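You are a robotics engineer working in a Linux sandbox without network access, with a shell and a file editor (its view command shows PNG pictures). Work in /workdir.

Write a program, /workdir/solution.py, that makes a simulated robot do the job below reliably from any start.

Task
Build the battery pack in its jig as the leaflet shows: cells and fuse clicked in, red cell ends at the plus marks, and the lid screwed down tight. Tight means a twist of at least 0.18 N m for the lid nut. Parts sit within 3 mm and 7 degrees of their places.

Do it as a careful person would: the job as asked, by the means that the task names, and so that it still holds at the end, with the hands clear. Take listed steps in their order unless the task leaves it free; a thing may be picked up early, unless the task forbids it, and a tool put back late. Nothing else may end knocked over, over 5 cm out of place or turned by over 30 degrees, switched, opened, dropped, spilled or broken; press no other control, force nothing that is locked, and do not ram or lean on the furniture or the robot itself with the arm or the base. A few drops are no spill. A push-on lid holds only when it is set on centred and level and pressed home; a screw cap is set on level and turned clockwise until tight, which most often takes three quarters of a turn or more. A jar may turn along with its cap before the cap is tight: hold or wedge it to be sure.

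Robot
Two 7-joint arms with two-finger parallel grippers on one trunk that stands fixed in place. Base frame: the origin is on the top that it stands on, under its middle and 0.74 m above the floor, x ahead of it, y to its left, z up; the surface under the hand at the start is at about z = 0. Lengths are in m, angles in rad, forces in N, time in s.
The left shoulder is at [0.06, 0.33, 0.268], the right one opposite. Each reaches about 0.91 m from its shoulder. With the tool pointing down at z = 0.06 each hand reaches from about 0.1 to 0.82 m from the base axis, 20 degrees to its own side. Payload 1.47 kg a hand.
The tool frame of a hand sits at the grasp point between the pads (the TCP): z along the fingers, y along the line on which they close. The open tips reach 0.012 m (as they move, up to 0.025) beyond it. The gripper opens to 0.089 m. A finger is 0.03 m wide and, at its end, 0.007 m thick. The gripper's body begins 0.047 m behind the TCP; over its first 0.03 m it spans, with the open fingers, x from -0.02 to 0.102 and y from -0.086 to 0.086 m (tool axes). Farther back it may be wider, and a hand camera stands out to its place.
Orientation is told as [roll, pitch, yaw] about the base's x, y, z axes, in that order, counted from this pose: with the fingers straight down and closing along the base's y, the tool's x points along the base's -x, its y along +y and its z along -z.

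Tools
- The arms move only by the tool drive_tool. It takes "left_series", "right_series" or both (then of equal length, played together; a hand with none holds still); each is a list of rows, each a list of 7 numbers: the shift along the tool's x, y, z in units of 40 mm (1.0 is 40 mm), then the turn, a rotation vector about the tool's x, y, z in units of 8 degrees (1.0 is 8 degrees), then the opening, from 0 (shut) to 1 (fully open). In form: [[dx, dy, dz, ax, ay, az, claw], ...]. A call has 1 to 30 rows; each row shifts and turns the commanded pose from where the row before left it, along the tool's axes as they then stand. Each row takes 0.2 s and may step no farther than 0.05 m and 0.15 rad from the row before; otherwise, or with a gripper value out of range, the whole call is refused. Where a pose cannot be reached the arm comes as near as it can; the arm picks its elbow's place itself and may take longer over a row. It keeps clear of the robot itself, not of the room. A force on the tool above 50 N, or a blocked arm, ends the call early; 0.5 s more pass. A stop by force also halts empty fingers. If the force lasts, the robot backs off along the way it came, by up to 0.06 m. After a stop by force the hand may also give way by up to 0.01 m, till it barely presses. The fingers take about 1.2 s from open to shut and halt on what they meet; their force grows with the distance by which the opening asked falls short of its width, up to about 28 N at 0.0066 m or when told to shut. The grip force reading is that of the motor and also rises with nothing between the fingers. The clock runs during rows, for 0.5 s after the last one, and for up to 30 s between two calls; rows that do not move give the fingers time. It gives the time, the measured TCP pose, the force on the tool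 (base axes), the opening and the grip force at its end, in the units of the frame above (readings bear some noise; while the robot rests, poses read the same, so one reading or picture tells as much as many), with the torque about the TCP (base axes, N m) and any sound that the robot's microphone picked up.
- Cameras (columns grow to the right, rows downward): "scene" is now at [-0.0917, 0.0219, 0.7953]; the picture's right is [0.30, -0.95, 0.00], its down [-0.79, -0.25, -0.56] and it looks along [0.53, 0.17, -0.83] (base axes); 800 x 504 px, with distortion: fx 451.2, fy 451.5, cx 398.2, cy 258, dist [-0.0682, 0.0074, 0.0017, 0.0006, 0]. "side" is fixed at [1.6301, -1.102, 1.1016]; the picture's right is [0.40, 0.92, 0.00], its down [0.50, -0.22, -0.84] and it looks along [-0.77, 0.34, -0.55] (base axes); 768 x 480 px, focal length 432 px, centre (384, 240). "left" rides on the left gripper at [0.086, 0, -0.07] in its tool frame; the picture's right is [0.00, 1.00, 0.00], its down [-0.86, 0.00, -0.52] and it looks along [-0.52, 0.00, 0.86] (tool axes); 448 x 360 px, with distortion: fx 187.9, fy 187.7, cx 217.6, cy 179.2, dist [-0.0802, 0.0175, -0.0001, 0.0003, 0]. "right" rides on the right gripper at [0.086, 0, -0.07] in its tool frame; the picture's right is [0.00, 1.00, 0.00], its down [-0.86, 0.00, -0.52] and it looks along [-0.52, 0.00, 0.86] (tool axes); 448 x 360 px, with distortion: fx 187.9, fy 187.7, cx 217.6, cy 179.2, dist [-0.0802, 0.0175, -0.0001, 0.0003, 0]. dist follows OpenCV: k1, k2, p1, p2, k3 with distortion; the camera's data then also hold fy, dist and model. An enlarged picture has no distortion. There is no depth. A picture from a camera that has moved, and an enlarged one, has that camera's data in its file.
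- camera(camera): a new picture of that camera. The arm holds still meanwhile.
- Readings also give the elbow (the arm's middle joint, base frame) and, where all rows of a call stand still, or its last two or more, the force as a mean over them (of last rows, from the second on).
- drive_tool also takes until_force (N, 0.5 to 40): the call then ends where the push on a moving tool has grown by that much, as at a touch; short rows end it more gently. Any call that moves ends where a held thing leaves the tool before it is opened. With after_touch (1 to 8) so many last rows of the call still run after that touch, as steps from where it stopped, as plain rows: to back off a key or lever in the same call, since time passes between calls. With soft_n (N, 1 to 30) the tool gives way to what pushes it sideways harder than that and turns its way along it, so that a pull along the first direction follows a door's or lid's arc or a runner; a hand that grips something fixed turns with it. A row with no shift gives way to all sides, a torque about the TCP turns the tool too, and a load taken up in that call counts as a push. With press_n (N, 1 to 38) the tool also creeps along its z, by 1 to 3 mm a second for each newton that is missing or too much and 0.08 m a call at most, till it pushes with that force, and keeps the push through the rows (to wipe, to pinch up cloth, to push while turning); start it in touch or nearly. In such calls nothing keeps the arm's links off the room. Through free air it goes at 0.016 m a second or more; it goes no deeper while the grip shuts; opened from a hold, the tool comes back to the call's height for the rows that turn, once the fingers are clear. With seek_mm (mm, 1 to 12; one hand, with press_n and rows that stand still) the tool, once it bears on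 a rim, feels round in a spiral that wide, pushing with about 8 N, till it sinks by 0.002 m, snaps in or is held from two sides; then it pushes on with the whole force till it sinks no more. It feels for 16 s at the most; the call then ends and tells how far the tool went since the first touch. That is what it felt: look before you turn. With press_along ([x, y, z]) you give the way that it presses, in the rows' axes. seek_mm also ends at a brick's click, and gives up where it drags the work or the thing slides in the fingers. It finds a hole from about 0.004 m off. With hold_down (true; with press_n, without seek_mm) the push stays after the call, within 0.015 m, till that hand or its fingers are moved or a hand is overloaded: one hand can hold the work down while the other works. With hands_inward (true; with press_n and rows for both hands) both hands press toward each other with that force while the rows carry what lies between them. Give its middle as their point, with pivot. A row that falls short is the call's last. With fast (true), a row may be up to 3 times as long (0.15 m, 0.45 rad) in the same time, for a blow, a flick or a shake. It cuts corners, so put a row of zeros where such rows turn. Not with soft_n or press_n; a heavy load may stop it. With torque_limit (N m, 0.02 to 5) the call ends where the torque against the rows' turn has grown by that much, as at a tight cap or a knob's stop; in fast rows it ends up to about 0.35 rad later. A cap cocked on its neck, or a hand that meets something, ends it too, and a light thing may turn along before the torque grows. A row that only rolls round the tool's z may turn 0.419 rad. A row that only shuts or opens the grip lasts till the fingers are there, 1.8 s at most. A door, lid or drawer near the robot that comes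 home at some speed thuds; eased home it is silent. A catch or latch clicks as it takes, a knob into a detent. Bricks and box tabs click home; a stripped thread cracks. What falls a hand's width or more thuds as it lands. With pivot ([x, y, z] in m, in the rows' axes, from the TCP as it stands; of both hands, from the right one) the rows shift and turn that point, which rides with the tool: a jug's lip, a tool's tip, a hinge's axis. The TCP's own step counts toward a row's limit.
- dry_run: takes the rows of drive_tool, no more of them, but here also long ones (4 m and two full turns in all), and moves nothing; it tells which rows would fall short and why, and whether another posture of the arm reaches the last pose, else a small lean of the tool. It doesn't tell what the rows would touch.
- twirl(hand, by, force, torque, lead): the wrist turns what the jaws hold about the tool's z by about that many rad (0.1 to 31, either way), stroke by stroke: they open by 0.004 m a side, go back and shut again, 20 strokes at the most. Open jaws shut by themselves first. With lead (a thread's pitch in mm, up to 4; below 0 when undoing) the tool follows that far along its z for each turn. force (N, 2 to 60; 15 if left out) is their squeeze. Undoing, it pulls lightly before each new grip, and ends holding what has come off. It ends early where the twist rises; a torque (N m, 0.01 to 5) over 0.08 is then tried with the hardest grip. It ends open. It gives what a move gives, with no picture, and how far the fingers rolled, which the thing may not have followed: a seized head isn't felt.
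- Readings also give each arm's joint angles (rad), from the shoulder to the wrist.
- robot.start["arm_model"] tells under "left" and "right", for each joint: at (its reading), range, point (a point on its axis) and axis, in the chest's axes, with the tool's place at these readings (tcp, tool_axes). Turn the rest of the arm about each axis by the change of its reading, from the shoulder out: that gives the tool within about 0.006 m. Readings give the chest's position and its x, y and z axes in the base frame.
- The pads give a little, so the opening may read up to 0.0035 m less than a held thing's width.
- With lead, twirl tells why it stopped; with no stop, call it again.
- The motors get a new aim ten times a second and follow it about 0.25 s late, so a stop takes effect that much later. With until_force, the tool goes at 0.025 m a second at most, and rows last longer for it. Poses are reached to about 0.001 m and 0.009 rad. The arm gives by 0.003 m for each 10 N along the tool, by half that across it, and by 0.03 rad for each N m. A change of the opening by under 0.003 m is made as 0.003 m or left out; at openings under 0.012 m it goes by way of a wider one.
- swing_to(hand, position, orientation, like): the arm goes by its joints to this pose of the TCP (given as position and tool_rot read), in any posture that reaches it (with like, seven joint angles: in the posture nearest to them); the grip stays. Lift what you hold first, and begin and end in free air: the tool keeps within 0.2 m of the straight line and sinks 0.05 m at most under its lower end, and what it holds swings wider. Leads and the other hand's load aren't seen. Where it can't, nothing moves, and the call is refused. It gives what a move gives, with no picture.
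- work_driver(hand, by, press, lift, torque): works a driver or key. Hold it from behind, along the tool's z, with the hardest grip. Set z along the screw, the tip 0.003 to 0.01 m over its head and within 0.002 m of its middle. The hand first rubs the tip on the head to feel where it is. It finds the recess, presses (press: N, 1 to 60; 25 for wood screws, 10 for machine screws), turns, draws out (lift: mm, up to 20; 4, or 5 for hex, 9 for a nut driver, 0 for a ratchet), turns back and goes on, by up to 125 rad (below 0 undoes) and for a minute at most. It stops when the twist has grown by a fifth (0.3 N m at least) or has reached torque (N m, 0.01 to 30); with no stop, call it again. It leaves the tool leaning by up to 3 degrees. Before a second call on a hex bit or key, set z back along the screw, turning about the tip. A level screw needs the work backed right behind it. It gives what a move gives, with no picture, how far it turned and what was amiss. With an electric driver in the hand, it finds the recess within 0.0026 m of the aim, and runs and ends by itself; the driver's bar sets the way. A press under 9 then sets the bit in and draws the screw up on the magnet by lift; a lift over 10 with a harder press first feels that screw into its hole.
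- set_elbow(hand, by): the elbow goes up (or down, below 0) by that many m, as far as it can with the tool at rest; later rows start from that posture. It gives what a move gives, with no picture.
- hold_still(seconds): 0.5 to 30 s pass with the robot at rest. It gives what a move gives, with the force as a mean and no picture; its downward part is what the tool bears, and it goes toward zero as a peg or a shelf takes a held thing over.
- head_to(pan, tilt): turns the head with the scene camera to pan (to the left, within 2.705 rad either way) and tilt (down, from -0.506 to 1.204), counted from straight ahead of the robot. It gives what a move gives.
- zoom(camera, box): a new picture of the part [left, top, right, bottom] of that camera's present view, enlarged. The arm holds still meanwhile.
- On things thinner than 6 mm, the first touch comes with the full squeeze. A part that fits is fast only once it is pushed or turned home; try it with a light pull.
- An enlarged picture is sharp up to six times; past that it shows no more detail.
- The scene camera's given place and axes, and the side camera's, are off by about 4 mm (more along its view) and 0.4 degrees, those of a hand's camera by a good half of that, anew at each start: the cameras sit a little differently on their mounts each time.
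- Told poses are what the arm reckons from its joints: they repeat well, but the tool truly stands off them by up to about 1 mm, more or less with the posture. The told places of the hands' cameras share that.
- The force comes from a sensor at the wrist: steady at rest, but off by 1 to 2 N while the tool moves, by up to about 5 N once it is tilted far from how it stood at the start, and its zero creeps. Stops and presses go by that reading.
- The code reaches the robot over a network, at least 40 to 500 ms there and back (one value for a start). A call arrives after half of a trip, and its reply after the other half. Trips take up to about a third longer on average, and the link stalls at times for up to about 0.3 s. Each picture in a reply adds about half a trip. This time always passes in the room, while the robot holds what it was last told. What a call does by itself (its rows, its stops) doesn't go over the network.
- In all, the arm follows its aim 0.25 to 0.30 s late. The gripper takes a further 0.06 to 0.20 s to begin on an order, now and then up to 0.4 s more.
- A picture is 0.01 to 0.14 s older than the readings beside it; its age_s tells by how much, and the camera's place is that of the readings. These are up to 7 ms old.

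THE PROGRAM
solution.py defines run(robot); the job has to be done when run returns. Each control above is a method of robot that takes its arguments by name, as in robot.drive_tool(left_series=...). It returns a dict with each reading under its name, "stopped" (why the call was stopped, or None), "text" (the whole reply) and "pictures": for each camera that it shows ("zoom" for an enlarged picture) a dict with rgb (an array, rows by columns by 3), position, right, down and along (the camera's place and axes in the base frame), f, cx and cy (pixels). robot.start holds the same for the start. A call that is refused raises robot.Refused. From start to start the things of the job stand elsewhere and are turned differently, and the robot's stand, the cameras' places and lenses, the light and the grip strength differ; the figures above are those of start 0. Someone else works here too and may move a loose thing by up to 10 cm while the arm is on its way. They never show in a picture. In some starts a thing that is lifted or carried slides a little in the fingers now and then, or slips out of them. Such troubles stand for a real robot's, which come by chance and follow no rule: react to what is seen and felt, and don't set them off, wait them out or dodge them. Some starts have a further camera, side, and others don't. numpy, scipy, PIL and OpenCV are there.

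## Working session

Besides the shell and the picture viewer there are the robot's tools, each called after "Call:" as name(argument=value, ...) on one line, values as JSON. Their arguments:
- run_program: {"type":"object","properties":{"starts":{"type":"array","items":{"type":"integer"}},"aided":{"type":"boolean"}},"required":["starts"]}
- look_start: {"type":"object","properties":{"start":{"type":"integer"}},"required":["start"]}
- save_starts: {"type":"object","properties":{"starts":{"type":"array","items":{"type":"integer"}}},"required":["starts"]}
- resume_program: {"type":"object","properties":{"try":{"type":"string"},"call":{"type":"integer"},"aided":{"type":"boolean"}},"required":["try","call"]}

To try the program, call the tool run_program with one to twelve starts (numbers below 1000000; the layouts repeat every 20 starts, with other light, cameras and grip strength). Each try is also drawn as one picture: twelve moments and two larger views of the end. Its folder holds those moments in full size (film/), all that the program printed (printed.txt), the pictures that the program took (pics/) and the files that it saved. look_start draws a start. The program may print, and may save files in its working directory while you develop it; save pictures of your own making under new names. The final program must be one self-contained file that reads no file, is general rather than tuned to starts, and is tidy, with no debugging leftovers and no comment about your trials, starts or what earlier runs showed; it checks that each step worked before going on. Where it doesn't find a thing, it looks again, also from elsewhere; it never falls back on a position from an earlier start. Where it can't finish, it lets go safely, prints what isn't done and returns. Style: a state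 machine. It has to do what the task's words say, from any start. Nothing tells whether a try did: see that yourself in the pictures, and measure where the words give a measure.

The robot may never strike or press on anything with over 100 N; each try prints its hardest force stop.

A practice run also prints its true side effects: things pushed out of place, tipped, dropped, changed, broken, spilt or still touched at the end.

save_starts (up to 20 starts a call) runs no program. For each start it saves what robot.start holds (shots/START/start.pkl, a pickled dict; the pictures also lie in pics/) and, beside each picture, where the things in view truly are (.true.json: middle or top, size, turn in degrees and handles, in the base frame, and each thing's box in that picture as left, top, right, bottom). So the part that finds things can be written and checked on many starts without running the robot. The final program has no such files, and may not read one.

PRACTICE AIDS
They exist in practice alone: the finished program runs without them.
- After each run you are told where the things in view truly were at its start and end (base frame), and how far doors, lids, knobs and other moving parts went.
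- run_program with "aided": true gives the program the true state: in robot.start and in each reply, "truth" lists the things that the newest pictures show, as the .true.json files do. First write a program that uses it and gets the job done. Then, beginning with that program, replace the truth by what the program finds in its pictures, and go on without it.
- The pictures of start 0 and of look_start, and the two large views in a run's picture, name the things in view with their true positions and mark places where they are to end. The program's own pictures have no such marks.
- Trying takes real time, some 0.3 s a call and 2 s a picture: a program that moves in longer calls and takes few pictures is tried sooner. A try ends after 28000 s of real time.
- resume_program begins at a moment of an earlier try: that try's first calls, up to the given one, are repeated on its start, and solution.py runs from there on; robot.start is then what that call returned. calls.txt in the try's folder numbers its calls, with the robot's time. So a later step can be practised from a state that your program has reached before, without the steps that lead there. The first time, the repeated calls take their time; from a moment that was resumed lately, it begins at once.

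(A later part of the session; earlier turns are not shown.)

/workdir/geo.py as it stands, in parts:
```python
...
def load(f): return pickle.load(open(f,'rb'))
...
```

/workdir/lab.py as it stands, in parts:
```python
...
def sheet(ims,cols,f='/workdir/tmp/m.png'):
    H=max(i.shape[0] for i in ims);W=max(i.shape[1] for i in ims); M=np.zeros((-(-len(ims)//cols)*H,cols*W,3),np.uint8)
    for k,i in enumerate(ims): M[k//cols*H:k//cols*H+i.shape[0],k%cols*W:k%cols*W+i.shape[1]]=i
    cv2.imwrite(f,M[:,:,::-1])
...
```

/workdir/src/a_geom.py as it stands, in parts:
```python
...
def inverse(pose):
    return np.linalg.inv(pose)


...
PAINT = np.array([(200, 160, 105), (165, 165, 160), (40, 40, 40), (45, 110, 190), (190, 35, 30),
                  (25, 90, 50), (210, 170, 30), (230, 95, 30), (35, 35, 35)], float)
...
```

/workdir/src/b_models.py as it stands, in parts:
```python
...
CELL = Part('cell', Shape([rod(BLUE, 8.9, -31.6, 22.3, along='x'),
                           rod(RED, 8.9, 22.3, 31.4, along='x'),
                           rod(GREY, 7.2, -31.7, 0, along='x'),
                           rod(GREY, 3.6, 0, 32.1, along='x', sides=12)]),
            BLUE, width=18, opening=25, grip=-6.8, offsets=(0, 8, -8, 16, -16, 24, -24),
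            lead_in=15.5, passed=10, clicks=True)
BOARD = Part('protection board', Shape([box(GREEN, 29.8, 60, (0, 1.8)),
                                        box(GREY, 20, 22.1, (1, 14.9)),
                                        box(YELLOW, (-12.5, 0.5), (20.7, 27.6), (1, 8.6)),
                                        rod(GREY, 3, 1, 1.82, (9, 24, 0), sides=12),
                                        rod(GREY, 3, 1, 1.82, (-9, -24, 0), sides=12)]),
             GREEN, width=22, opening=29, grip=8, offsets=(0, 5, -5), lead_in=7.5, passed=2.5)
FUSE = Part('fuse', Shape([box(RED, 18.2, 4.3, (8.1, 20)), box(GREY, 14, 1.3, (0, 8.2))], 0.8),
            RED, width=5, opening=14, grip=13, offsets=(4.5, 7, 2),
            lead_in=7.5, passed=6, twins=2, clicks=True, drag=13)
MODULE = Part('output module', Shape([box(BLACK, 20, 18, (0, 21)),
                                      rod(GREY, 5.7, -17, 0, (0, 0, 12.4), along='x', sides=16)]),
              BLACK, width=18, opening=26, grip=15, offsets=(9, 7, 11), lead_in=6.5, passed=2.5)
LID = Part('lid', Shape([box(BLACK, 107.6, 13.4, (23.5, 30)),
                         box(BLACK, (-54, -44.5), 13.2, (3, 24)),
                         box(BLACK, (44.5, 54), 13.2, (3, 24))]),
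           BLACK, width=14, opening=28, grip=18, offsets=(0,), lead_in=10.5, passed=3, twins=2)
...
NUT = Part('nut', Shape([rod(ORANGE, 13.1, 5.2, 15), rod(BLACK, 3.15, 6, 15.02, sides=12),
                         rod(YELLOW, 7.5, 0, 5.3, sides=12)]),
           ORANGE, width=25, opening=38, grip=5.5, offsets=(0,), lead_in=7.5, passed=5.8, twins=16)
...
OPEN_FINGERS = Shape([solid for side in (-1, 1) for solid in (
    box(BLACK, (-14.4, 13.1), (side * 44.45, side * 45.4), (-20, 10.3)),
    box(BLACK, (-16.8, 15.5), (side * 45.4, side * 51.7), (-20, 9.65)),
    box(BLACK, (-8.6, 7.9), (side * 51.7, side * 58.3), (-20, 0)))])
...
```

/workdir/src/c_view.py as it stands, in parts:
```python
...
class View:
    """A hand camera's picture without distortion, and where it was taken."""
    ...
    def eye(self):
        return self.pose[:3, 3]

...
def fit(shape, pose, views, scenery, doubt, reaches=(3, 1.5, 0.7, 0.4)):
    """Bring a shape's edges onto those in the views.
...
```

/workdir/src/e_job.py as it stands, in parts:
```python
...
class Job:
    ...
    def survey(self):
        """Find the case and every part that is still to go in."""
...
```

Call:
run_program(starts=[2,5,17,19])

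```text
start 2: the program ran to its end; ended at 16 s after 15 calls; force stops 0; side effects: none; picture: runs/019_start2/film.png
truly, at the start (base frame, m): protection board middle [0.232, 0.105, 0.023], turned 180.0 degrees; output module middle [0.213, 0.185, 0.019], turned -180.0 degrees; battery case lid middle [0.487, 0.3, 0.031], turned -180.0 degrees; pack cell middle [0.747, 0.334, 0.017], turned -90.0 degrees; pack cell middle [0.747, 0.297, 0.017], turned 90.0 degrees; pack cell middle [0.747, 0.26, 0.017], turned 90.0 degrees; pack cell middle [0.747, 0.223, 0.017], turned -90.0 degrees; pack cell middle [0.747, 0.186, 0.017], turned 90.0 degrees; pack cell middle [0.747, 0.149, 0.017], turned -90.0 degrees; pack cell middle [0.747, 0.112, 0.017], turned -90.0 degrees; pack cell middle [0.747, 0.075, 0.017], turned 90.0 degrees; pack fuse middle [0.167, 0.105, 0.02], turned -180.0 degrees; lid nut middle [0.242, 0.33, 0.016], turned -180.0 degrees; lid nut middle [0.18, 0.33, 0.016], turned -180.0 degrees; lid nut middle [0.242, 0.265, 0.016], turned -180.0 degrees; lid nut middle [0.18, 0.265, 0.016], turned -180.0 degrees
truly, at the end (base frame, m): protection board middle [0.232, 0.105, 0.023], turned 180.0 degrees; output module middle [0.213, 0.185, 0.019], turned -180.0 degrees; battery case lid middle [0.487, 0.3, 0.031], turned -180.0 degrees; pack cell middle [0.747, 0.334, 0.017], turned -90.0 degrees; pack cell middle [0.747, 0.297, 0.017], turned 90.0 degrees; pack cell middle [0.747, 0.26, 0.017], turned 90.0 degrees; pack cell middle [0.747, 0.223, 0.017], turned -90.0 degrees; pack cell middle [0.747, 0.186, 0.017], turned 90.0 degrees; pack cell middle [0.747, 0.149, 0.017], turned -90.0 degrees; pack cell middle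 [0.747, 0.112, 0.017], turned -90.0 degrees; pack cell middle [0.747, 0.075, 0.017], turned 90.0 degrees; pack fuse middle [0.167, 0.105, 0.02], turned -180.0 degrees; lid nut middle [0.242, 0.33, 0.016], turned -180.0 degrees; lid nut middle [0.18, 0.33, 0.016], turned -180.0 degrees; lid nut middle [0.242, 0.265, 0.016], turned -180.0 degrees; lid nut middle [0.18, 0.265, 0.016], turned -180.0 degrees
dev stop
clock 16.0 calls 15 pictures 6

start 5: the program ran to its end; ended at 18 s after 15 calls; force stops 0; side effects: none; picture: runs/019_start5/film.png
truly, at the start (base frame, m): protection board middle [0.232, 0.105, 0.023], turned -180.0 degrees; output module middle [0.213, 0.185, 0.019], turned -180.0 degrees; battery case lid middle [0.487, 0.3, 0.031], turned -180.0 degrees; pack cell middle [0.747, 0.335, 0.017], turned -90.0 degrees; pack cell middle [0.747, 0.298, 0.017], turned 90.0 degrees; pack cell middle [0.747, 0.261, 0.017], turned 90.0 degrees; pack cell middle [0.747, 0.224, 0.017], turned -90.0 degrees; pack cell middle [0.747, 0.187, 0.017], turned 90.0 degrees; pack cell middle [0.747, 0.15, 0.017], turned -90.0 degrees; pack cell middle [0.747, 0.113, 0.017], turned -90.0 degrees; pack cell middle [0.747, 0.076, 0.017], turned 90.0 degrees; pack fuse middle [0.167, 0.105, 0.02], turned -180.0 degrees; lid nut middle [0.242, 0.33, 0.016], turned -180.0 degrees; lid nut middle [0.18, 0.33, 0.016], turned -180.0 degrees; lid nut middle [0.242, 0.265, 0.016], turned -180.0 degrees; lid nut middle [0.18, 0.265, 0.016], turned -180.0 degrees
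truly, at the end (base frame, m): protection board middle [0.232, 0.105, 0.023], turned -180.0 degrees; output module middle [0.213, 0.185, 0.019], turned -180.0 degrees; battery case lid middle [0.487, 0.3, 0.031], turned -180.0 degrees; pack cell middle [0.747, 0.335, 0.017], turned -90.0 degrees; pack cell middle [0.747, 0.298, 0.017], turned 90.0 degrees; pack cell middle [0.747, 0.261, 0.017], turned 90.0 degrees; pack cell middle [0.747, 0.224, 0.017], turned -90.0 degrees; pack cell middle [0.747, 0.187, 0.017], turned 90.0 degrees; pack cell middle [0.747, 0.15, 0.017], turned -90.0 degrees; pack cell middle [0.747, 0.113, 0.017], turned -90.0 degrees; pack cell middle [0.747, 0.076, 0.017], turned 90.0 degrees; pack fuse middle [0.167, 0.105, 0.02], turned -180.0 degrees; lid nut middle [0.242, 0.33, 0.016], turned -180.0 degrees; lid nut middle [0.18, 0.33, 0.016], turned -180.0 degrees; lid nut middle [0.242, 0.265, 0.016], turned -180.0 degrees; lid nut middle [0.18, 0.265, 0.016], turned -180.0 degrees
dev stop
clock 17.4 calls 15 pictures 6

start 17: the program ran to its end; ended at 18 s after 15 calls; force stops 0; side effects: none; picture: runs/019_start17/film.png
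truly, at the start (base frame, m): protection board middle [0.232, 0.105, 0.023], turned 180.0 degrees; output module middle [0.213, 0.185, 0.019], turned -180.0 degrees; battery case lid middle [0.487, 0.3, 0.031], turned -180.0 degrees; pack cell middle [0.747, 0.334, 0.017], turned -90.0 degrees; pack cell middle [0.747, 0.297, 0.017], turned 90.0 degrees; pack cell middle [0.747, 0.26, 0.017], turned 90.0 degrees; pack cell middle [0.747, 0.223, 0.017], turned -90.0 degrees; pack cell middle [0.747, 0.186, 0.017], turned 90.0 degrees; pack cell middle [0.747, 0.149, 0.017], turned -90.0 degrees; pack cell middle [0.747, 0.112, 0.017], turned -90.0 degrees; pack cell middle [0.747, 0.075, 0.017], turned 90.0 degrees; pack fuse middle [0.167, 0.105, 0.02], turned -180.0 degrees; lid nut middle [0.242, 0.33, 0.016], turned -180.0 degrees; lid nut middle [0.18, 0.33, 0.016], turned -180.0 degrees; lid nut middle [0.242, 0.265, 0.016], turned -180.0 degrees; lid nut middle [0.18, 0.265, 0.016], turned -180.0 degrees
truly, at the end (base frame, m): protection board middle [0.232, 0.105, 0.023], turned 180.0 degrees; output module middle [0.213, 0.185, 0.019], turned -180.0 degrees; battery case lid middle [0.487, 0.3, 0.031], turned -180.0 degrees; pack cell middle [0.747, 0.334, 0.017], turned -90.0 degrees; pack cell middle [0.747, 0.297, 0.017], turned 90.0 degrees; pack cell middle [0.747, 0.26, 0.017], turned 90.0 degrees; pack cell middle [0.747, 0.223, 0.017], turned -90.0 degrees; pack cell middle [0.747, 0.186, 0.017], turned 90.0 degrees; pack cell middle [0.747, 0.149, 0.017], turned -90.0 degrees; pack cell middle [0.747, 0.112, 0.017], turned -90.0 degrees; pack cell middle [0.747, 0.075, 0.017], turned 90.0 degrees; pack fuse middle [0.167, 0.105, 0.02],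 turned -180.0 degrees; lid nut middle [0.242, 0.33, 0.016], turned -180.0 degrees; lid nut middle [0.18, 0.33, 0.016], turned -180.0 degrees; lid nut middle [0.242, 0.265, 0.016], turned -180.0 degrees; lid nut middle [0.18, 0.265, 0.016], turned -180.0 degrees
dev stop
clock 17.9 calls 15 pictures 6

start 19: the program ran to its end; ended at 17 s after 15 calls; force stops 0; side effects: none; picture: runs/019_start19/film.png
truly, at the start (base frame, m): protection board middle [0.232, 0.105, 0.023], turned 180.0 degrees; output module middle [0.213, 0.185, 0.019], turned -180.0 degrees; battery case lid middle [0.487, 0.3, 0.031], turned -180.0 degrees; pack cell middle [0.747, 0.334, 0.017], turned -90.0 degrees; pack cell middle [0.747, 0.297, 0.017], turned 90.0 degrees; pack cell middle [0.747, 0.26, 0.017], turned 90.0 degrees; pack cell middle [0.747, 0.223, 0.017], turned -90.0 degrees; pack cell middle [0.747, 0.186, 0.017], turned 90.0 degrees; pack cell middle [0.747, 0.149, 0.017], turned -90.0 degrees; pack cell middle [0.747, 0.112, 0.017], turned -90.0 degrees; pack cell middle [0.747, 0.075, 0.017], turned 90.0 degrees; pack fuse middle [0.167, 0.105, 0.02], turned -180.0 degrees; lid nut middle [0.242, 0.33, 0.016], turned -180.0 degrees; lid nut middle [0.18, 0.33, 0.016], turned -180.0 degrees; lid nut middle [0.242, 0.265, 0.016], turned -180.0 degrees; lid nut middle [0.18, 0.265, 0.016], turned -180.0 degrees
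truly, at the end (base frame, m): protection board middle [0.232, 0.105, 0.023], turned 180.0 degrees; output module middle [0.213, 0.185, 0.019], turned -180.0 degrees; battery case lid middle [0.487, 0.3, 0.031], turned -180.0 degrees; pack cell middle [0.747, 0.334, 0.017], turned -90.0 degrees; pack cell middle [0.747, 0.297, 0.017], turned 90.0 degrees; pack cell middle [0.747, 0.26, 0.017], turned 90.0 degrees; pack cell middle [0.747, 0.223, 0.017], turned -90.0 degrees; pack cell middle [0.747, 0.186, 0.017], turned 90.0 degrees; pack cell middle [0.747, 0.149, 0.017], turned -90.0 degrees; pack cell middle [0.747, 0.112, 0.017], turned -90.0 degrees; pack cell middle [0.747, 0.075, 0.017], turned 90.0 degrees; pack fuse middle [0.167, 0.105, 0.02], turned -180.0 degrees; lid nut middle [0.242, 0.33, 0.016], turned -180.0 degrees; lid nut middle [0.18, 0.33, 0.016], turned -180.0 degrees; lid nut middle [0.242, 0.265, 0.016], turned -180.0 degrees; lid nut middle [0.18, 0.265, 0.016], turned -180.0 degrees
dev stop
clock 16.5 calls 15 pictures 6
```

```bash
cd /workdir && for s in 2 5 17 19; do echo == $s; grep -v "spot 3" runs/019_start$s/log.txt; done; cat >> lab.py <<'EOF'
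PARTS={p.name:p for p in (CELL,BOARD,FUSE,MODULE,LID,NUT)}
def lw(f,mount=None):
    p=pickle.load(open(f,'rb')); v=View(p,p['tool'],p['gap'],p['mount'] if mount is None else mount,p['balance']); v.name=f; v.gap=p['gap']; v.p=p; return v
def survey_views(run,first=0):
    vs=[lw(f) for f in sorted(glob.glob(run+'/out/*survey.pkl'))[first:first+6]]
    if first==0:
        ft=[copy.copy(v) for v in vs]
        for v in ft: v.pose,v.hand=v.p['mount'],[]
        f,sh=fit(OPEN_FINGERS,np.eye(4),ft,[],(4,4,4,1e-4,1e-4,1e-4),(6,4,2,1,.5))
        for v in vs: v.pose=v.tool@inverse(f)@v.p['mount']
    return vs
EOF
cat > t13.py <<'EOF'
from lab import *
ims=[]
for r in ('018_start7','019_start2','019_start5','019_start17','019_start19'):
    v=survey_views('runs/'+r)[4]
    for im in (np.clip(v.rgb,0,255).astype(np.uint8),PAINT[v.labels].astype(np.uint8)): ims.append(cv2.resize(im[90:300,110:300],None,fx=2,fy=2,interpolation=cv2.INTER_NEAREST))
sheet(ims[::2]+ims[1::2],5)
EOF
python3 t13.py
```

```text
== 2
[survey step 1 t=3 call 1]
  fingers [ 0.71 -3.79 -0.15] 0.85
  spot 4 score 0.77 share 0.48 at [477.5 151.    8.9] [ 0. -0. -0.]
  spot 7 score 0.66 share 0.60 at [180.4 266.8   7.2] [   0.    0. -172.]
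  spot 7 score 0.36 share 0.54 at [242.5 267.    7. ] [ -0.   0. -70.]
  spot 7 score 0.21 share 0.48 at [180.8 331.6   7.7] [ 0. -0. 71.]
  spot 7 score 0.16 share 0.48 at [180.8 331.6   7.8] [ 0.  0. 11.]
  spot 2 score 0.59 share 0.63 at [488.4 301.5  13.1] [  -0.    0. -180.]
  spot 2 score 0.77 share 0.52 at [219.7 190.1  10.5] [13. -8.  1.]
  spot 4 score 0.92 share 0.50 at [167.3 104.3   7.3] [   3.   -8. -176.]
[approach step 1 t=16 call 15]
== 5
[survey step 1 t=3 call 1]
  fingers [ 1.92 -2.26  0.92] 0.88
  spot 4 score 0.76 share 0.52 at [476.9 150.4   8.3] [-0.  0.  0.]
  spot 7 score 0.39 share 0.59 at [179.4 264.5   8.1] [ 0.  0. 89.]
  spot 2 score 0.81 share 0.51 at [485.5 301.   12.7] [ 0.  0. -0.]
  spot 2 score 0.82 share 0.13 at [580.2 -26.3  28. ] [   0.   -0. -116.]
  spot 2 score 0.80 share 0.08 at [585.4 -33.5   9.5] [  -0.   -0. -100.]
  spot 2 score 0.78 share 0.09 at [577.5 -29.6  19.1] [   0.   -0. -121.]
  spot 2 score 0.76 share 0.38 at [217.1 185.1  10.3] [ 0. -0.  1.]
  spot 4 score 0.95 share 0.76 at [169.1 102.8   8.2] [  10.   -9. -177.]
[approach step 1 t=17 call 15]
== 17
[survey step 1 t=3 call 1]
  fingers [ 2.71  0.49 -0.8 ] 0.96
  spot 4 score 0.73 share 0.65 at [475.1 151.4   7.8] [0. 0. 0.]
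  spot 7 score 0.72 share 0.65 at [178.5 266.3   8.1] [  0.  -0. 116.]
  spot 7 score 0.55 share 0.54 at [240.4 266.2   7.7] [  0.  -0. 143.]
  spot 7 score 0.35 share 0.64 at [178.5 331.2   8.2] [-0.  0. 81.]
  spot 2 score 0.82 share 0.64 at [485.6 301.6  13.1] [ 0. -0.  0.]
  spot 2 score 0.71 share 0.41 at [216.9 190.8   3.8] [16. -2.  1.]
  spot 4 score 0.95 share 0.66 at [167.2 105.1   9.8] [   9.   -8. -177.]
[approach step 1 t=18 call 15]
== 19
[survey step 1 t=3 call 1]
  fingers [-1.07 -1.05  2.8 ] 0.95
  spot 4 score 0.80 share 0.52 at [476.6 151.3   8.9] [0. 0. 0.]
  spot 7 score 0.75 share 0.81 at [179.8 265.8   9.5] [  0.   0. -56.]
  spot 7 score 0.73 share 0.73 at [241.6 265.9   9.9] [-0. -0. 10.]
  spot 7 score 0.28 share 0.73 at [179.5 330.6   9.9] [   0.   -0. -119.]
  spot 7 score 0.19 share 0.49 at [286.3 -18.9  54.9] [-12.  35. -30.]
  spot 7 score 0.18 share 0.73 at [241.4 330.8  10. ] [   0.    0. -142.]
  spot 2 score 0.79 share 0.56 at [485.8 301.1  16.5] [ 0. -0. -0.]
  spot 2 score 0.84 share 0.12 at [651.8 -28.   21.8] [  -0.    0. -133.]
  spot 2 score 0.83 share 0.23 at [636.1 -42.2  13.5] [ -2.  -6. -97.]
  spot 2 score 0.82 share 0.10 at [651.1 -18.   33.2] [  -0.    0. -131.]
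  spot 2 score 0.81 share 0.08 at [644.9 -15.   35.9] [ -0.   0. -77.]
  spot 2 score 0.81 share 0.08 at [642.9 -21.8  26.3] [  0.   0. -73.]
  spot 2 score 0.80 share 0.08 at [649.8 -40.    4.6] [  -0.    0. -139.]
  spot 2 score 0.80 share 0.10 at [648.   -8.1  42.5] [  -0.    0. -132.]
  spot 4 score 0.95 share 0.58 at [167.5 106.3  10.6] [  0.   0. 179.]
[approach step 1 t=16 call 15]
```

```bash
cd /workdir; ls; wc -l src/*.py; cat build.py hook.py
```

```text
__pycache__
build.py
collect.py
dev.py
geo.py
hook.py
lab.py
mech.py
mech2.py
mont.py
parts_dev.py
pics
runs
shots
solution.py
src
src_old
start0
t1.py
t10.py
t11.py
t12.py
t13.py
t2.py
t3.py
t4.py
t5.py
t6.py
t7.py
t8.py
t9.py
tmp
  169 src/a_geom.py
  129 src/b_models.py
  278 src/c_view.py
  139 src/d_arm.py
  331 src/e_job.py
 1046 total
import glob,sys
src=''.join(open(f).read() for f in sorted(glob.glob('/workdir/src/*.py')))
opt=dict(STOP_AT=99,STOP_STATE=None,BEFORE=None,AFTER=None); extra=''
for a in sys.argv[1:]:
    if a.endswith('.py'): extra+='\n'+open(a).read()
    else: k,v=a.split('='); opt[k]=eval(v)
src+='\nSTATES="prepare survey approach pick carry align insert release tighten verify recover finish give_up right set_down loosen".split()\n'+''.join(f'{k}={v!r}\n' for k,v in opt.items())+open('/workdir/hook.py').read()+extra
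open('/workdir/solution.py','w').write(src); compile(src,'s','exec'); print(len(src.split('\n')),'lines')


# ---- development hook
import os, pickle, time, traceback
_log = []
def note(*a):
    if not os.path.exists('log.txt'): open('log.txt', 'w')
    with open('log.txt', 'a') as f: print(*a, file=f)
_look = Arm.look
_n = [0]
_job = [None]
def _saved_look(self, points):
    v = _look(self, points)
    os.makedirs('out', exist_ok=True)
    j = _job[0]
    name = f'out/{_n[0]:03d}_s{j.done + 1}_{j.state_name}'; _n[0] += 1
    pickle.dump(dict(rgb=np.round(v.rgb / self.balance).astype(np.uint8), f=v.focal, cx=v.centre[0], cy=v.centre[1], tool=v.tool, gap=self.gap,
                     mount=self.mount, balance=self.balance, case=j.case, done=j.done, hold=j.hold, source=j.source, loose=[(p.name, q) for p, q in j.loose]), open(name + '.pkl', 'wb'))
    cv2.imwrite(name + '.jpg', np.clip(v.rgb, 0, 255)[:, :, ::-1].astype(np.uint8), [1, 92])
    return v
Arm.look = _saved_look
for _name in [k for k in STATES if hasattr(Job, k)]:
    def _wrap(f, name):
        def g(self):
            _job[0] = self; self.state_name = name
            if name in ('survey', 'approach', 'recover'): note(f'[{name} step {self.done + 1} t={_clock[0]:.0f} call {_calls[0]}]')
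            if self.done >= STOP_AT or (name == STOP_STATE): print('dev stop'); return None
            try: return f(self)
            except Exception as e:
                note('  !!', name, repr(e)[:200], f'call {_calls[0]}', self.arm.pose[:3, 3].round(0)); raise
        return g
    setattr(Job, _name, _wrap(getattr(Job, _name), _name))
_clock = [0]; _calls = [0]
class _Counted:
    def __init__(s, r): s._r = r
    def __getattr__(s, k):
        v = getattr(s._r, k)
        if k in ('start', 'Refused'): return v
        def g(**kw):
            _calls[0] += 1; out = v(**kw); _clock[0] = out.get('clock', _clock[0])
            h = [x for x in out['text'].split('\n') if x.startswith('heard') and x != 'heard: snap']
            if h: note('  ', h)
            return out
        return g
def run(robot):
    job = Job(_Counted(robot)); _job[0] = job
    if BEFORE: BEFORE(job)
    job.run()
    if AFTER: AFTER(job)
    print('clock', _clock[0], 'calls', _calls[0], 'pictures', _n[0])
```

```bash
cd /workdir; cat src/a_geom.py src/b_models.py
```

```text
import copy
import itertools
from dataclasses import dataclass
from functools import cached_property

import cv2
import numpy as np
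from scipy.ndimage import gaussian_filter1d
from scipy.spatial.transform import Rotation

PI = np.pi
UP = np.array([0.0, 0.0, 1.0])


# ------------------------------------------------------------------ poses

def frame(at=(0, 0, 0), turn=(0, 0, 0)):
    """A pose from a place and a rotation vector or matrix."""
    pose = np.eye(4)
    pose[:3, :3] = turn if np.ndim(turn) == 2 else Rotation.from_rotvec(turn).as_matrix()
    pose[:3, 3] = at
    return pose


def inverse(pose):
    return np.linalg.inv(pose)


def moved(pose, points):
    return np.asarray(points) @ pose[:3, :3].T + pose[:3, 3]


def turn_of(pose):
    return Rotation.from_matrix(pose[:3, :3]).as_rotvec()


def twist_of(pose):
    return np.r_[pose[:3, 3], turn_of(pose)]


def nudged(pose, twist):
    """The pose shifted along and turned about its own axes."""
    return pose @ frame(twist[:3], twist[3:])


def shifted(pose, by):
    """The pose shifted along the base's axes."""
    return frame(by) @ pose


def raised(pose, by):
    return shifted(pose, by * UP)


def spun(angle):
    return frame(turn=angle * UP)


def distance(one, other):
    return np.linalg.norm(one[:3, 3] - other[:3, 3])


def heading(pose):
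    return np.arctan2(pose[1, 0], pose[0, 0])


def wrapped(angle):
    return (angle + PI) % (2 * PI) - PI


def unit(vectors):
    return vectors / (np.linalg.norm(vectors, axis=-1, keepdims=True) + 1e-12)


def dot(a, b):
    return (a * b).sum(-1)


# ------------------------------------------------------------------ shapes

WOOD, GREY, BLACK, BLUE, RED, GREEN, YELLOW, ORANGE, HAND = range(9)
PAINT = np.array([(200, 160, 105), (165, 165, 160), (40, 40, 40), (45, 110, 190), (190, 35, 30),
                  (25, 90, 50), (210, 170, 30), (230, 95, 30), (35, 35, 35)], float)


class Solid:
    """A convex prism of one colour: an anticlockwise outline drawn out from low to high."""

    def __init__(self, colour, outline, low, high, place=np.eye(4), smooth=False):
        flat = np.c_[outline, np.zeros(len(outline))]
        bottom, top = moved(place, flat + low * UP), moved(place, flat + high * UP)
        axis = place[:3, 2]
        sides = unit(np.cross(np.roll(top, -1, 0) - top, axis))
        self.colour, self.drawing = colour, (outline, low, high, place, smooth)
        self.corners = np.r_[bottom, top]
        self.middle = self.corners.mean(0)
        self.radius = np.linalg.norm(self.corners - self.middle, axis=1).max()
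        self.normals = np.r_[sides, [axis, -axis]]
        self.offsets = dot(self.normals, np.r_[top, [top[0], bottom[0]]])
        self.edges = []
        for k, side in enumerate(sides):
            after = (k + 1) % len(sides)
            self.edges += [(top[k], top[after], side, axis, False),
                           (bottom[k], bottom[after], side, -axis, False),
                           (bottom[k], top[k], side, sides[k - 1], smooth)]

    def placed(self, pose):
        outline, low, high, place, smooth = self.drawing
        return Solid(self.colour, outline, low, high, pose @ place, smooth)


def box(colour, x, y, z):
    """A box; each extent is a pair of bounds, or a size about zero."""
    x, y, z = (sorted(e) if np.ndim(e) else (-e / 2, e / 2) for e in (x, y, z))
    return Solid(colour, [(x[0], y[0]), (x[1], y[0]), (x[1], y[1]), (x[0], y[1])], *z)


def rod(colour, radius, low, high, at=(0, 0, 0), along='z', sides=24):
    angles = np.linspace(0, 2 * PI, sides, endpoint=False)
    reach = 2 * radius / (1 + np.cos(PI / sides))
    place = frame(at, (0, PI / 2 if along == 'x' else 0, 0))
    return Solid(colour, reach * np.c_[np.cos(angles), np.sin(angles)], low, high, place, True)


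class Shape:
    """Solids that belong together, with points spaced along their edges."""

    def __init__(self, solids, spacing=1.5):
        self.solids = solids
        self.corners = np.concatenate([solid.corners for solid in solids])
        rows = []
        for solid in solids:
            for start, end, one, other, smooth in solid.edges:
                count = int(np.ceil(np.linalg.norm(end - start) / spacing))
                rows += [np.r_[start + (end - start) * (k + 0.5) / count, unit(end - start),
                               one, other, smooth] for k in range(count)]
        rows = np.array(rows)
        self.points, self.tangents, self.one_face, self.other_face = np.hsplit(rows[:, :12], 4)
        self.smooth = rows[:, 12] > 0


def cast(scene, eye, rays):
    """How far along the rays the first of the (shape, pose) pairs is met, and its colour."""
    depth, colour = np.full(len(rays), np.inf), np.full(len(rays), WOOD)
    for shape, pose in scene:
        origin, ways = moved(inverse(pose), eye), rays @ pose[:3, :3]
        aims = unit(ways)
        for solid in shape.solids:
            span = solid.middle - origin
            near = np.flatnonzero(span @ span - (aims @ span) ** 2 < solid.radius ** 2)
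            if not len(near):
                continue
            rate = ways[near] @ solid.normals.T + 1e-12
            steps = (solid.offsets - solid.normals @ origin) / rate
            enter = np.where(rate < 0, steps, -np.inf).max(1)
            leave = np.where(rate > 0, steps, np.inf).min(1)
            hit = (enter > 0) & (enter < leave) & (enter < depth[near])
            depth[near[hit]], colour[near[hit]] = enter[hit], solid.colour
    return depth, colour


def intrusion(scene, points):
    """How deep the deepest of the points lies in any of the (shape, pose) pairs."""
    deepest = -np.inf
    for shape, pose in scene:
        inside = moved(inverse(pose), points)
        for solid in shape.solids:
            deepest = max(deepest, (solid.offsets - inside @ solid.normals.T).min(1).max())
    return deepest


# ------------------------------------------------------------------ the kit

BAYS = [138 - 33 * k for k in range(8)]
STUDS = [(-176, 34), (176, -34), (176, 34), (-176, -34)]


def case_shape():
    """The empty case, with its origin under its middle and the plus marks toward -y."""
    solids = [box(GREY, 372, 92, (0, 4)), box(GREY, (183, 186), 92, (0, 26.5)),
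              box(BLACK, (-166.8, -146.8), (17.1, 24.9), (4, 13))]
    for side in (-1, 1):
        solids += [box(GREY, 372, (side * 43, side * 45.6), (0, 26.5)),
                   box(GREY, (-186, -183), (side * 11, side * 45), (0, 26.5)),
                   rod(YELLOW, 2, 8, 15, (-128 + side * 9, side * 24, 0), sides=12)]
    for x in BAYS:
        solids += [box(BLACK, (x - 9.5, x + 9.5), 66, (4, 5.25)),
                   box(GREY, (x - 4.25, x + 4.25), (16.2, 20.4), (5, 6.65)),
                   box(RED, (x - 4.65, x + 4.65), (-24, -21.85), (5, 6.65)),
                   box(RED, (x - 1.07, x + 1.07), (-27.6, -18.3), (5, 6.65)),
                   box(RED, (x - 7.75, x + 7.75), (-42.1, -35.8), (4, 22.5))]
        for side in (-1, 1):
            solids += [box(GREY, (x - 5.6, x + 5.6), (side * 33.3, side * 35.9), (4, 20.5)),
                       box(BLACK, (x - 12.35, x - 9.5), (side * 19.85, side * 30.2), (4, 15.1)),
                       box(BLACK, (x + 9.5, x + 12.35), (side * 19.85, side * 30.2), (4, 15.1))]
    for x, y in STUDS:
        solids += [rod(GREY, 7, 4, 26.5, (x, y, 0), sides=12), rod(GREY, 3, 26, 36.4, (x, y, 0), sides=8)]
    return Shape(solids, 3)


CASE = case_shape()


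@dataclass(eq=False)
class Part:
    """A kind of part. The fingers close on it along its y."""
    name: str
    shape: Shape
    colour: int              # the colour that it is spotted by
    width: float             # its size between the fingers
    opening: float           # how wide the fingers come down on it
    grip: float              # the height of the fingertips on it
    offsets: tuple           # where along its x the fingers may be, best first
    lead_in: float           # from this height over its seat it may touch the case
    passed: float            # under this height it has passed every rim
    twins: int = 1           # how many turns about its z leave it the same
    clicks: bool = False
    drag: float = 4.5        # the push that it may take before it has passed the rims

    @property
    def size(self):
        """How far it reaches from its upright axis."""
        return np.linalg.norm(self.shape.corners[:, :2], axis=1).max()

    @property
    def underside(self):
        """Points among which its lowest is; those of the lid's clear plate are not in its shape."""
        return np.r_[self.shape.corners, LID_PLATE.corners] if self is LID else self.shape.corners


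CELL = Part('cell', Shape([rod(BLUE, 8.9, -31.6, 22.3, along='x'),
                           rod(RED, 8.9, 22.3, 31.4, along='x'),
                           rod(GREY, 7.2, -31.7, 0, along='x'),
                           rod(GREY, 3.6, 0, 32.1, along='x', sides=12)]),
            BLUE, width=18, opening=25, grip=-6.8, offsets=(0, 8, -8, 16, -16, 24, -24),
            lead_in=15.5, passed=10, clicks=True)
BOARD = Part('protection board', Shape([box(GREEN, 29.8, 60, (0, 1.8)),
                                        box(GREY, 20, 22.1, (1, 14.9)),
                                        box(YELLOW, (-12.5, 0.5), (20.7, 27.6), (1, 8.6)),
                                        rod(GREY, 3, 1, 1.82, (9, 24, 0), sides=12),
                                        rod(GREY, 3, 1, 1.82, (-9, -24, 0), sides=12)]),
             GREEN, width=22, opening=29, grip=8, offsets=(0, 5, -5), lead_in=7.5, passed=2.5)
FUSE = Part('fuse', Shape([box(RED, 18.2, 4.3, (8.1, 20)), box(GREY, 14, 1.3, (0, 8.2))], 0.8),
            RED, width=5, opening=14, grip=13, offsets=(4.5, 7, 2),
            lead_in=7.5, passed=6, twins=2, clicks=True, drag=13)
MODULE = Part('output module', Shape([box(BLACK, 20, 18, (0, 21)),
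                                      rod(GREY, 5.7, -17, 0, (0, 0, 12.4), along='x', sides=16)]),
              BLACK, width=18, opening=26, grip=15, offsets=(9, 7, 11), lead_in=6.5, passed=2.5)
LID = Part('lid', Shape([box(BLACK, 107.6, 13.4, (23.5, 30)),
                         box(BLACK, (-54, -44.5), 13.2, (3, 24)),
                         box(BLACK, (44.5, 54), 13.2, (3, 24))]),
           BLACK, width=14, opening=28, grip=18, offsets=(0,), lead_in=10.5, passed=3, twins=2)
LID_PLATE = box(GREY, 372, 92, (0, 3))
NUT = Part('nut', Shape([rod(ORANGE, 13.1, 5.2, 15), rod(BLACK, 3.15, 6, 15.02, sides=12),
                         rod(YELLOW, 7.5, 0, 5.3, sides=12)]),
           ORANGE, width=25, opening=38, grip=5.5, offsets=(0,), lead_in=7.5, passed=5.8, twins=16)

# The leaflet's order: each part with its seat in the case.
STEPS = ([(CELL, frame((x, 0, 14.7), -PI / 2 * UP)) for x in BAYS]
         + [(BOARD, frame((-128, 0, 8.1))), (FUSE, frame((-156.8, 21, 5.5))),
            (MODULE, frame((-171, 0, 4.2))), (LID, frame((0, 0, 26.5)))]
         + [(NUT, frame((x, y, 29.5))) for x, y in STUDS])


# ------------------------------------------------------------------ the hand

FULL_GAP = 88.9
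TIPS = frame((0, 0, 25))
OPEN_FINGERS = Shape([solid for side in (-1, 1) for solid in (
    box(BLACK, (-14.4, 13.1), (side * 44.45, side * 45.4), (-20, 10.3)),
    box(BLACK, (-16.8, 15.5), (side * 45.4, side * 51.7), (-20, 9.65)),
    box(BLACK, (-8.6, 7.9), (side * 51.7, side * 58.3), (-20, 0)))])


def hand_at(point, yaw, tilt=0.0):
    """The tool's pose with its fingertips at a point; a tilt above 0 lowers the camera."""
    return frame(point, yaw * UP) @ frame(turn=(0, PI - tilt, 0)) @ inverse(TIPS)


def hand_shape(gap):
    """What the hand may hide from its camera."""
    tip, inner = np.interp(gap, (26, 50, 70, 89), (25, 23, 19, 12.6)), gap / 2
    solids = [box(HAND, (-20, 45), 120, (-65, -47))]
    for side in (-1, 1):
        solids += [box(HAND, 34, (side * (inner - 0.6), side * (inner + 8)), (tip - 60, tip + 0.6)),
                   box(HAND, 20, (side * inner, side * (inner + 15)), (tip - 60, tip - 6)),
                   box(HAND, 34, (side * (inner + 3), side * (inner + 35)), (tip - 70, tip - 33))]
    return Shape(solids, 200)


def hand_points(gap):
    """Points on the fingers and the gripper's body that must stay clear of things."""
    layers = [(np.linspace(-16, 16, 14), gap / 2 + np.array([0, 3.5, 7.2]), (25, 20, 15, 5, -5)),
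              (np.linspace(-8, 8, 7), gap / 2 + np.array([10.5, 13.8]), (14.5, 10, 5, -5)),
              ((-16, 0, 16), gap / 2 + np.array([20, 30]), (-12,)),
              ((-20, 20, 60, 102), (0, 43, 86), (-47, -77))]
    half = np.array([point for layer in layers for point in itertools.product(*layer)], float)
    return np.r_[half, half * (1, -1, 1)]
```

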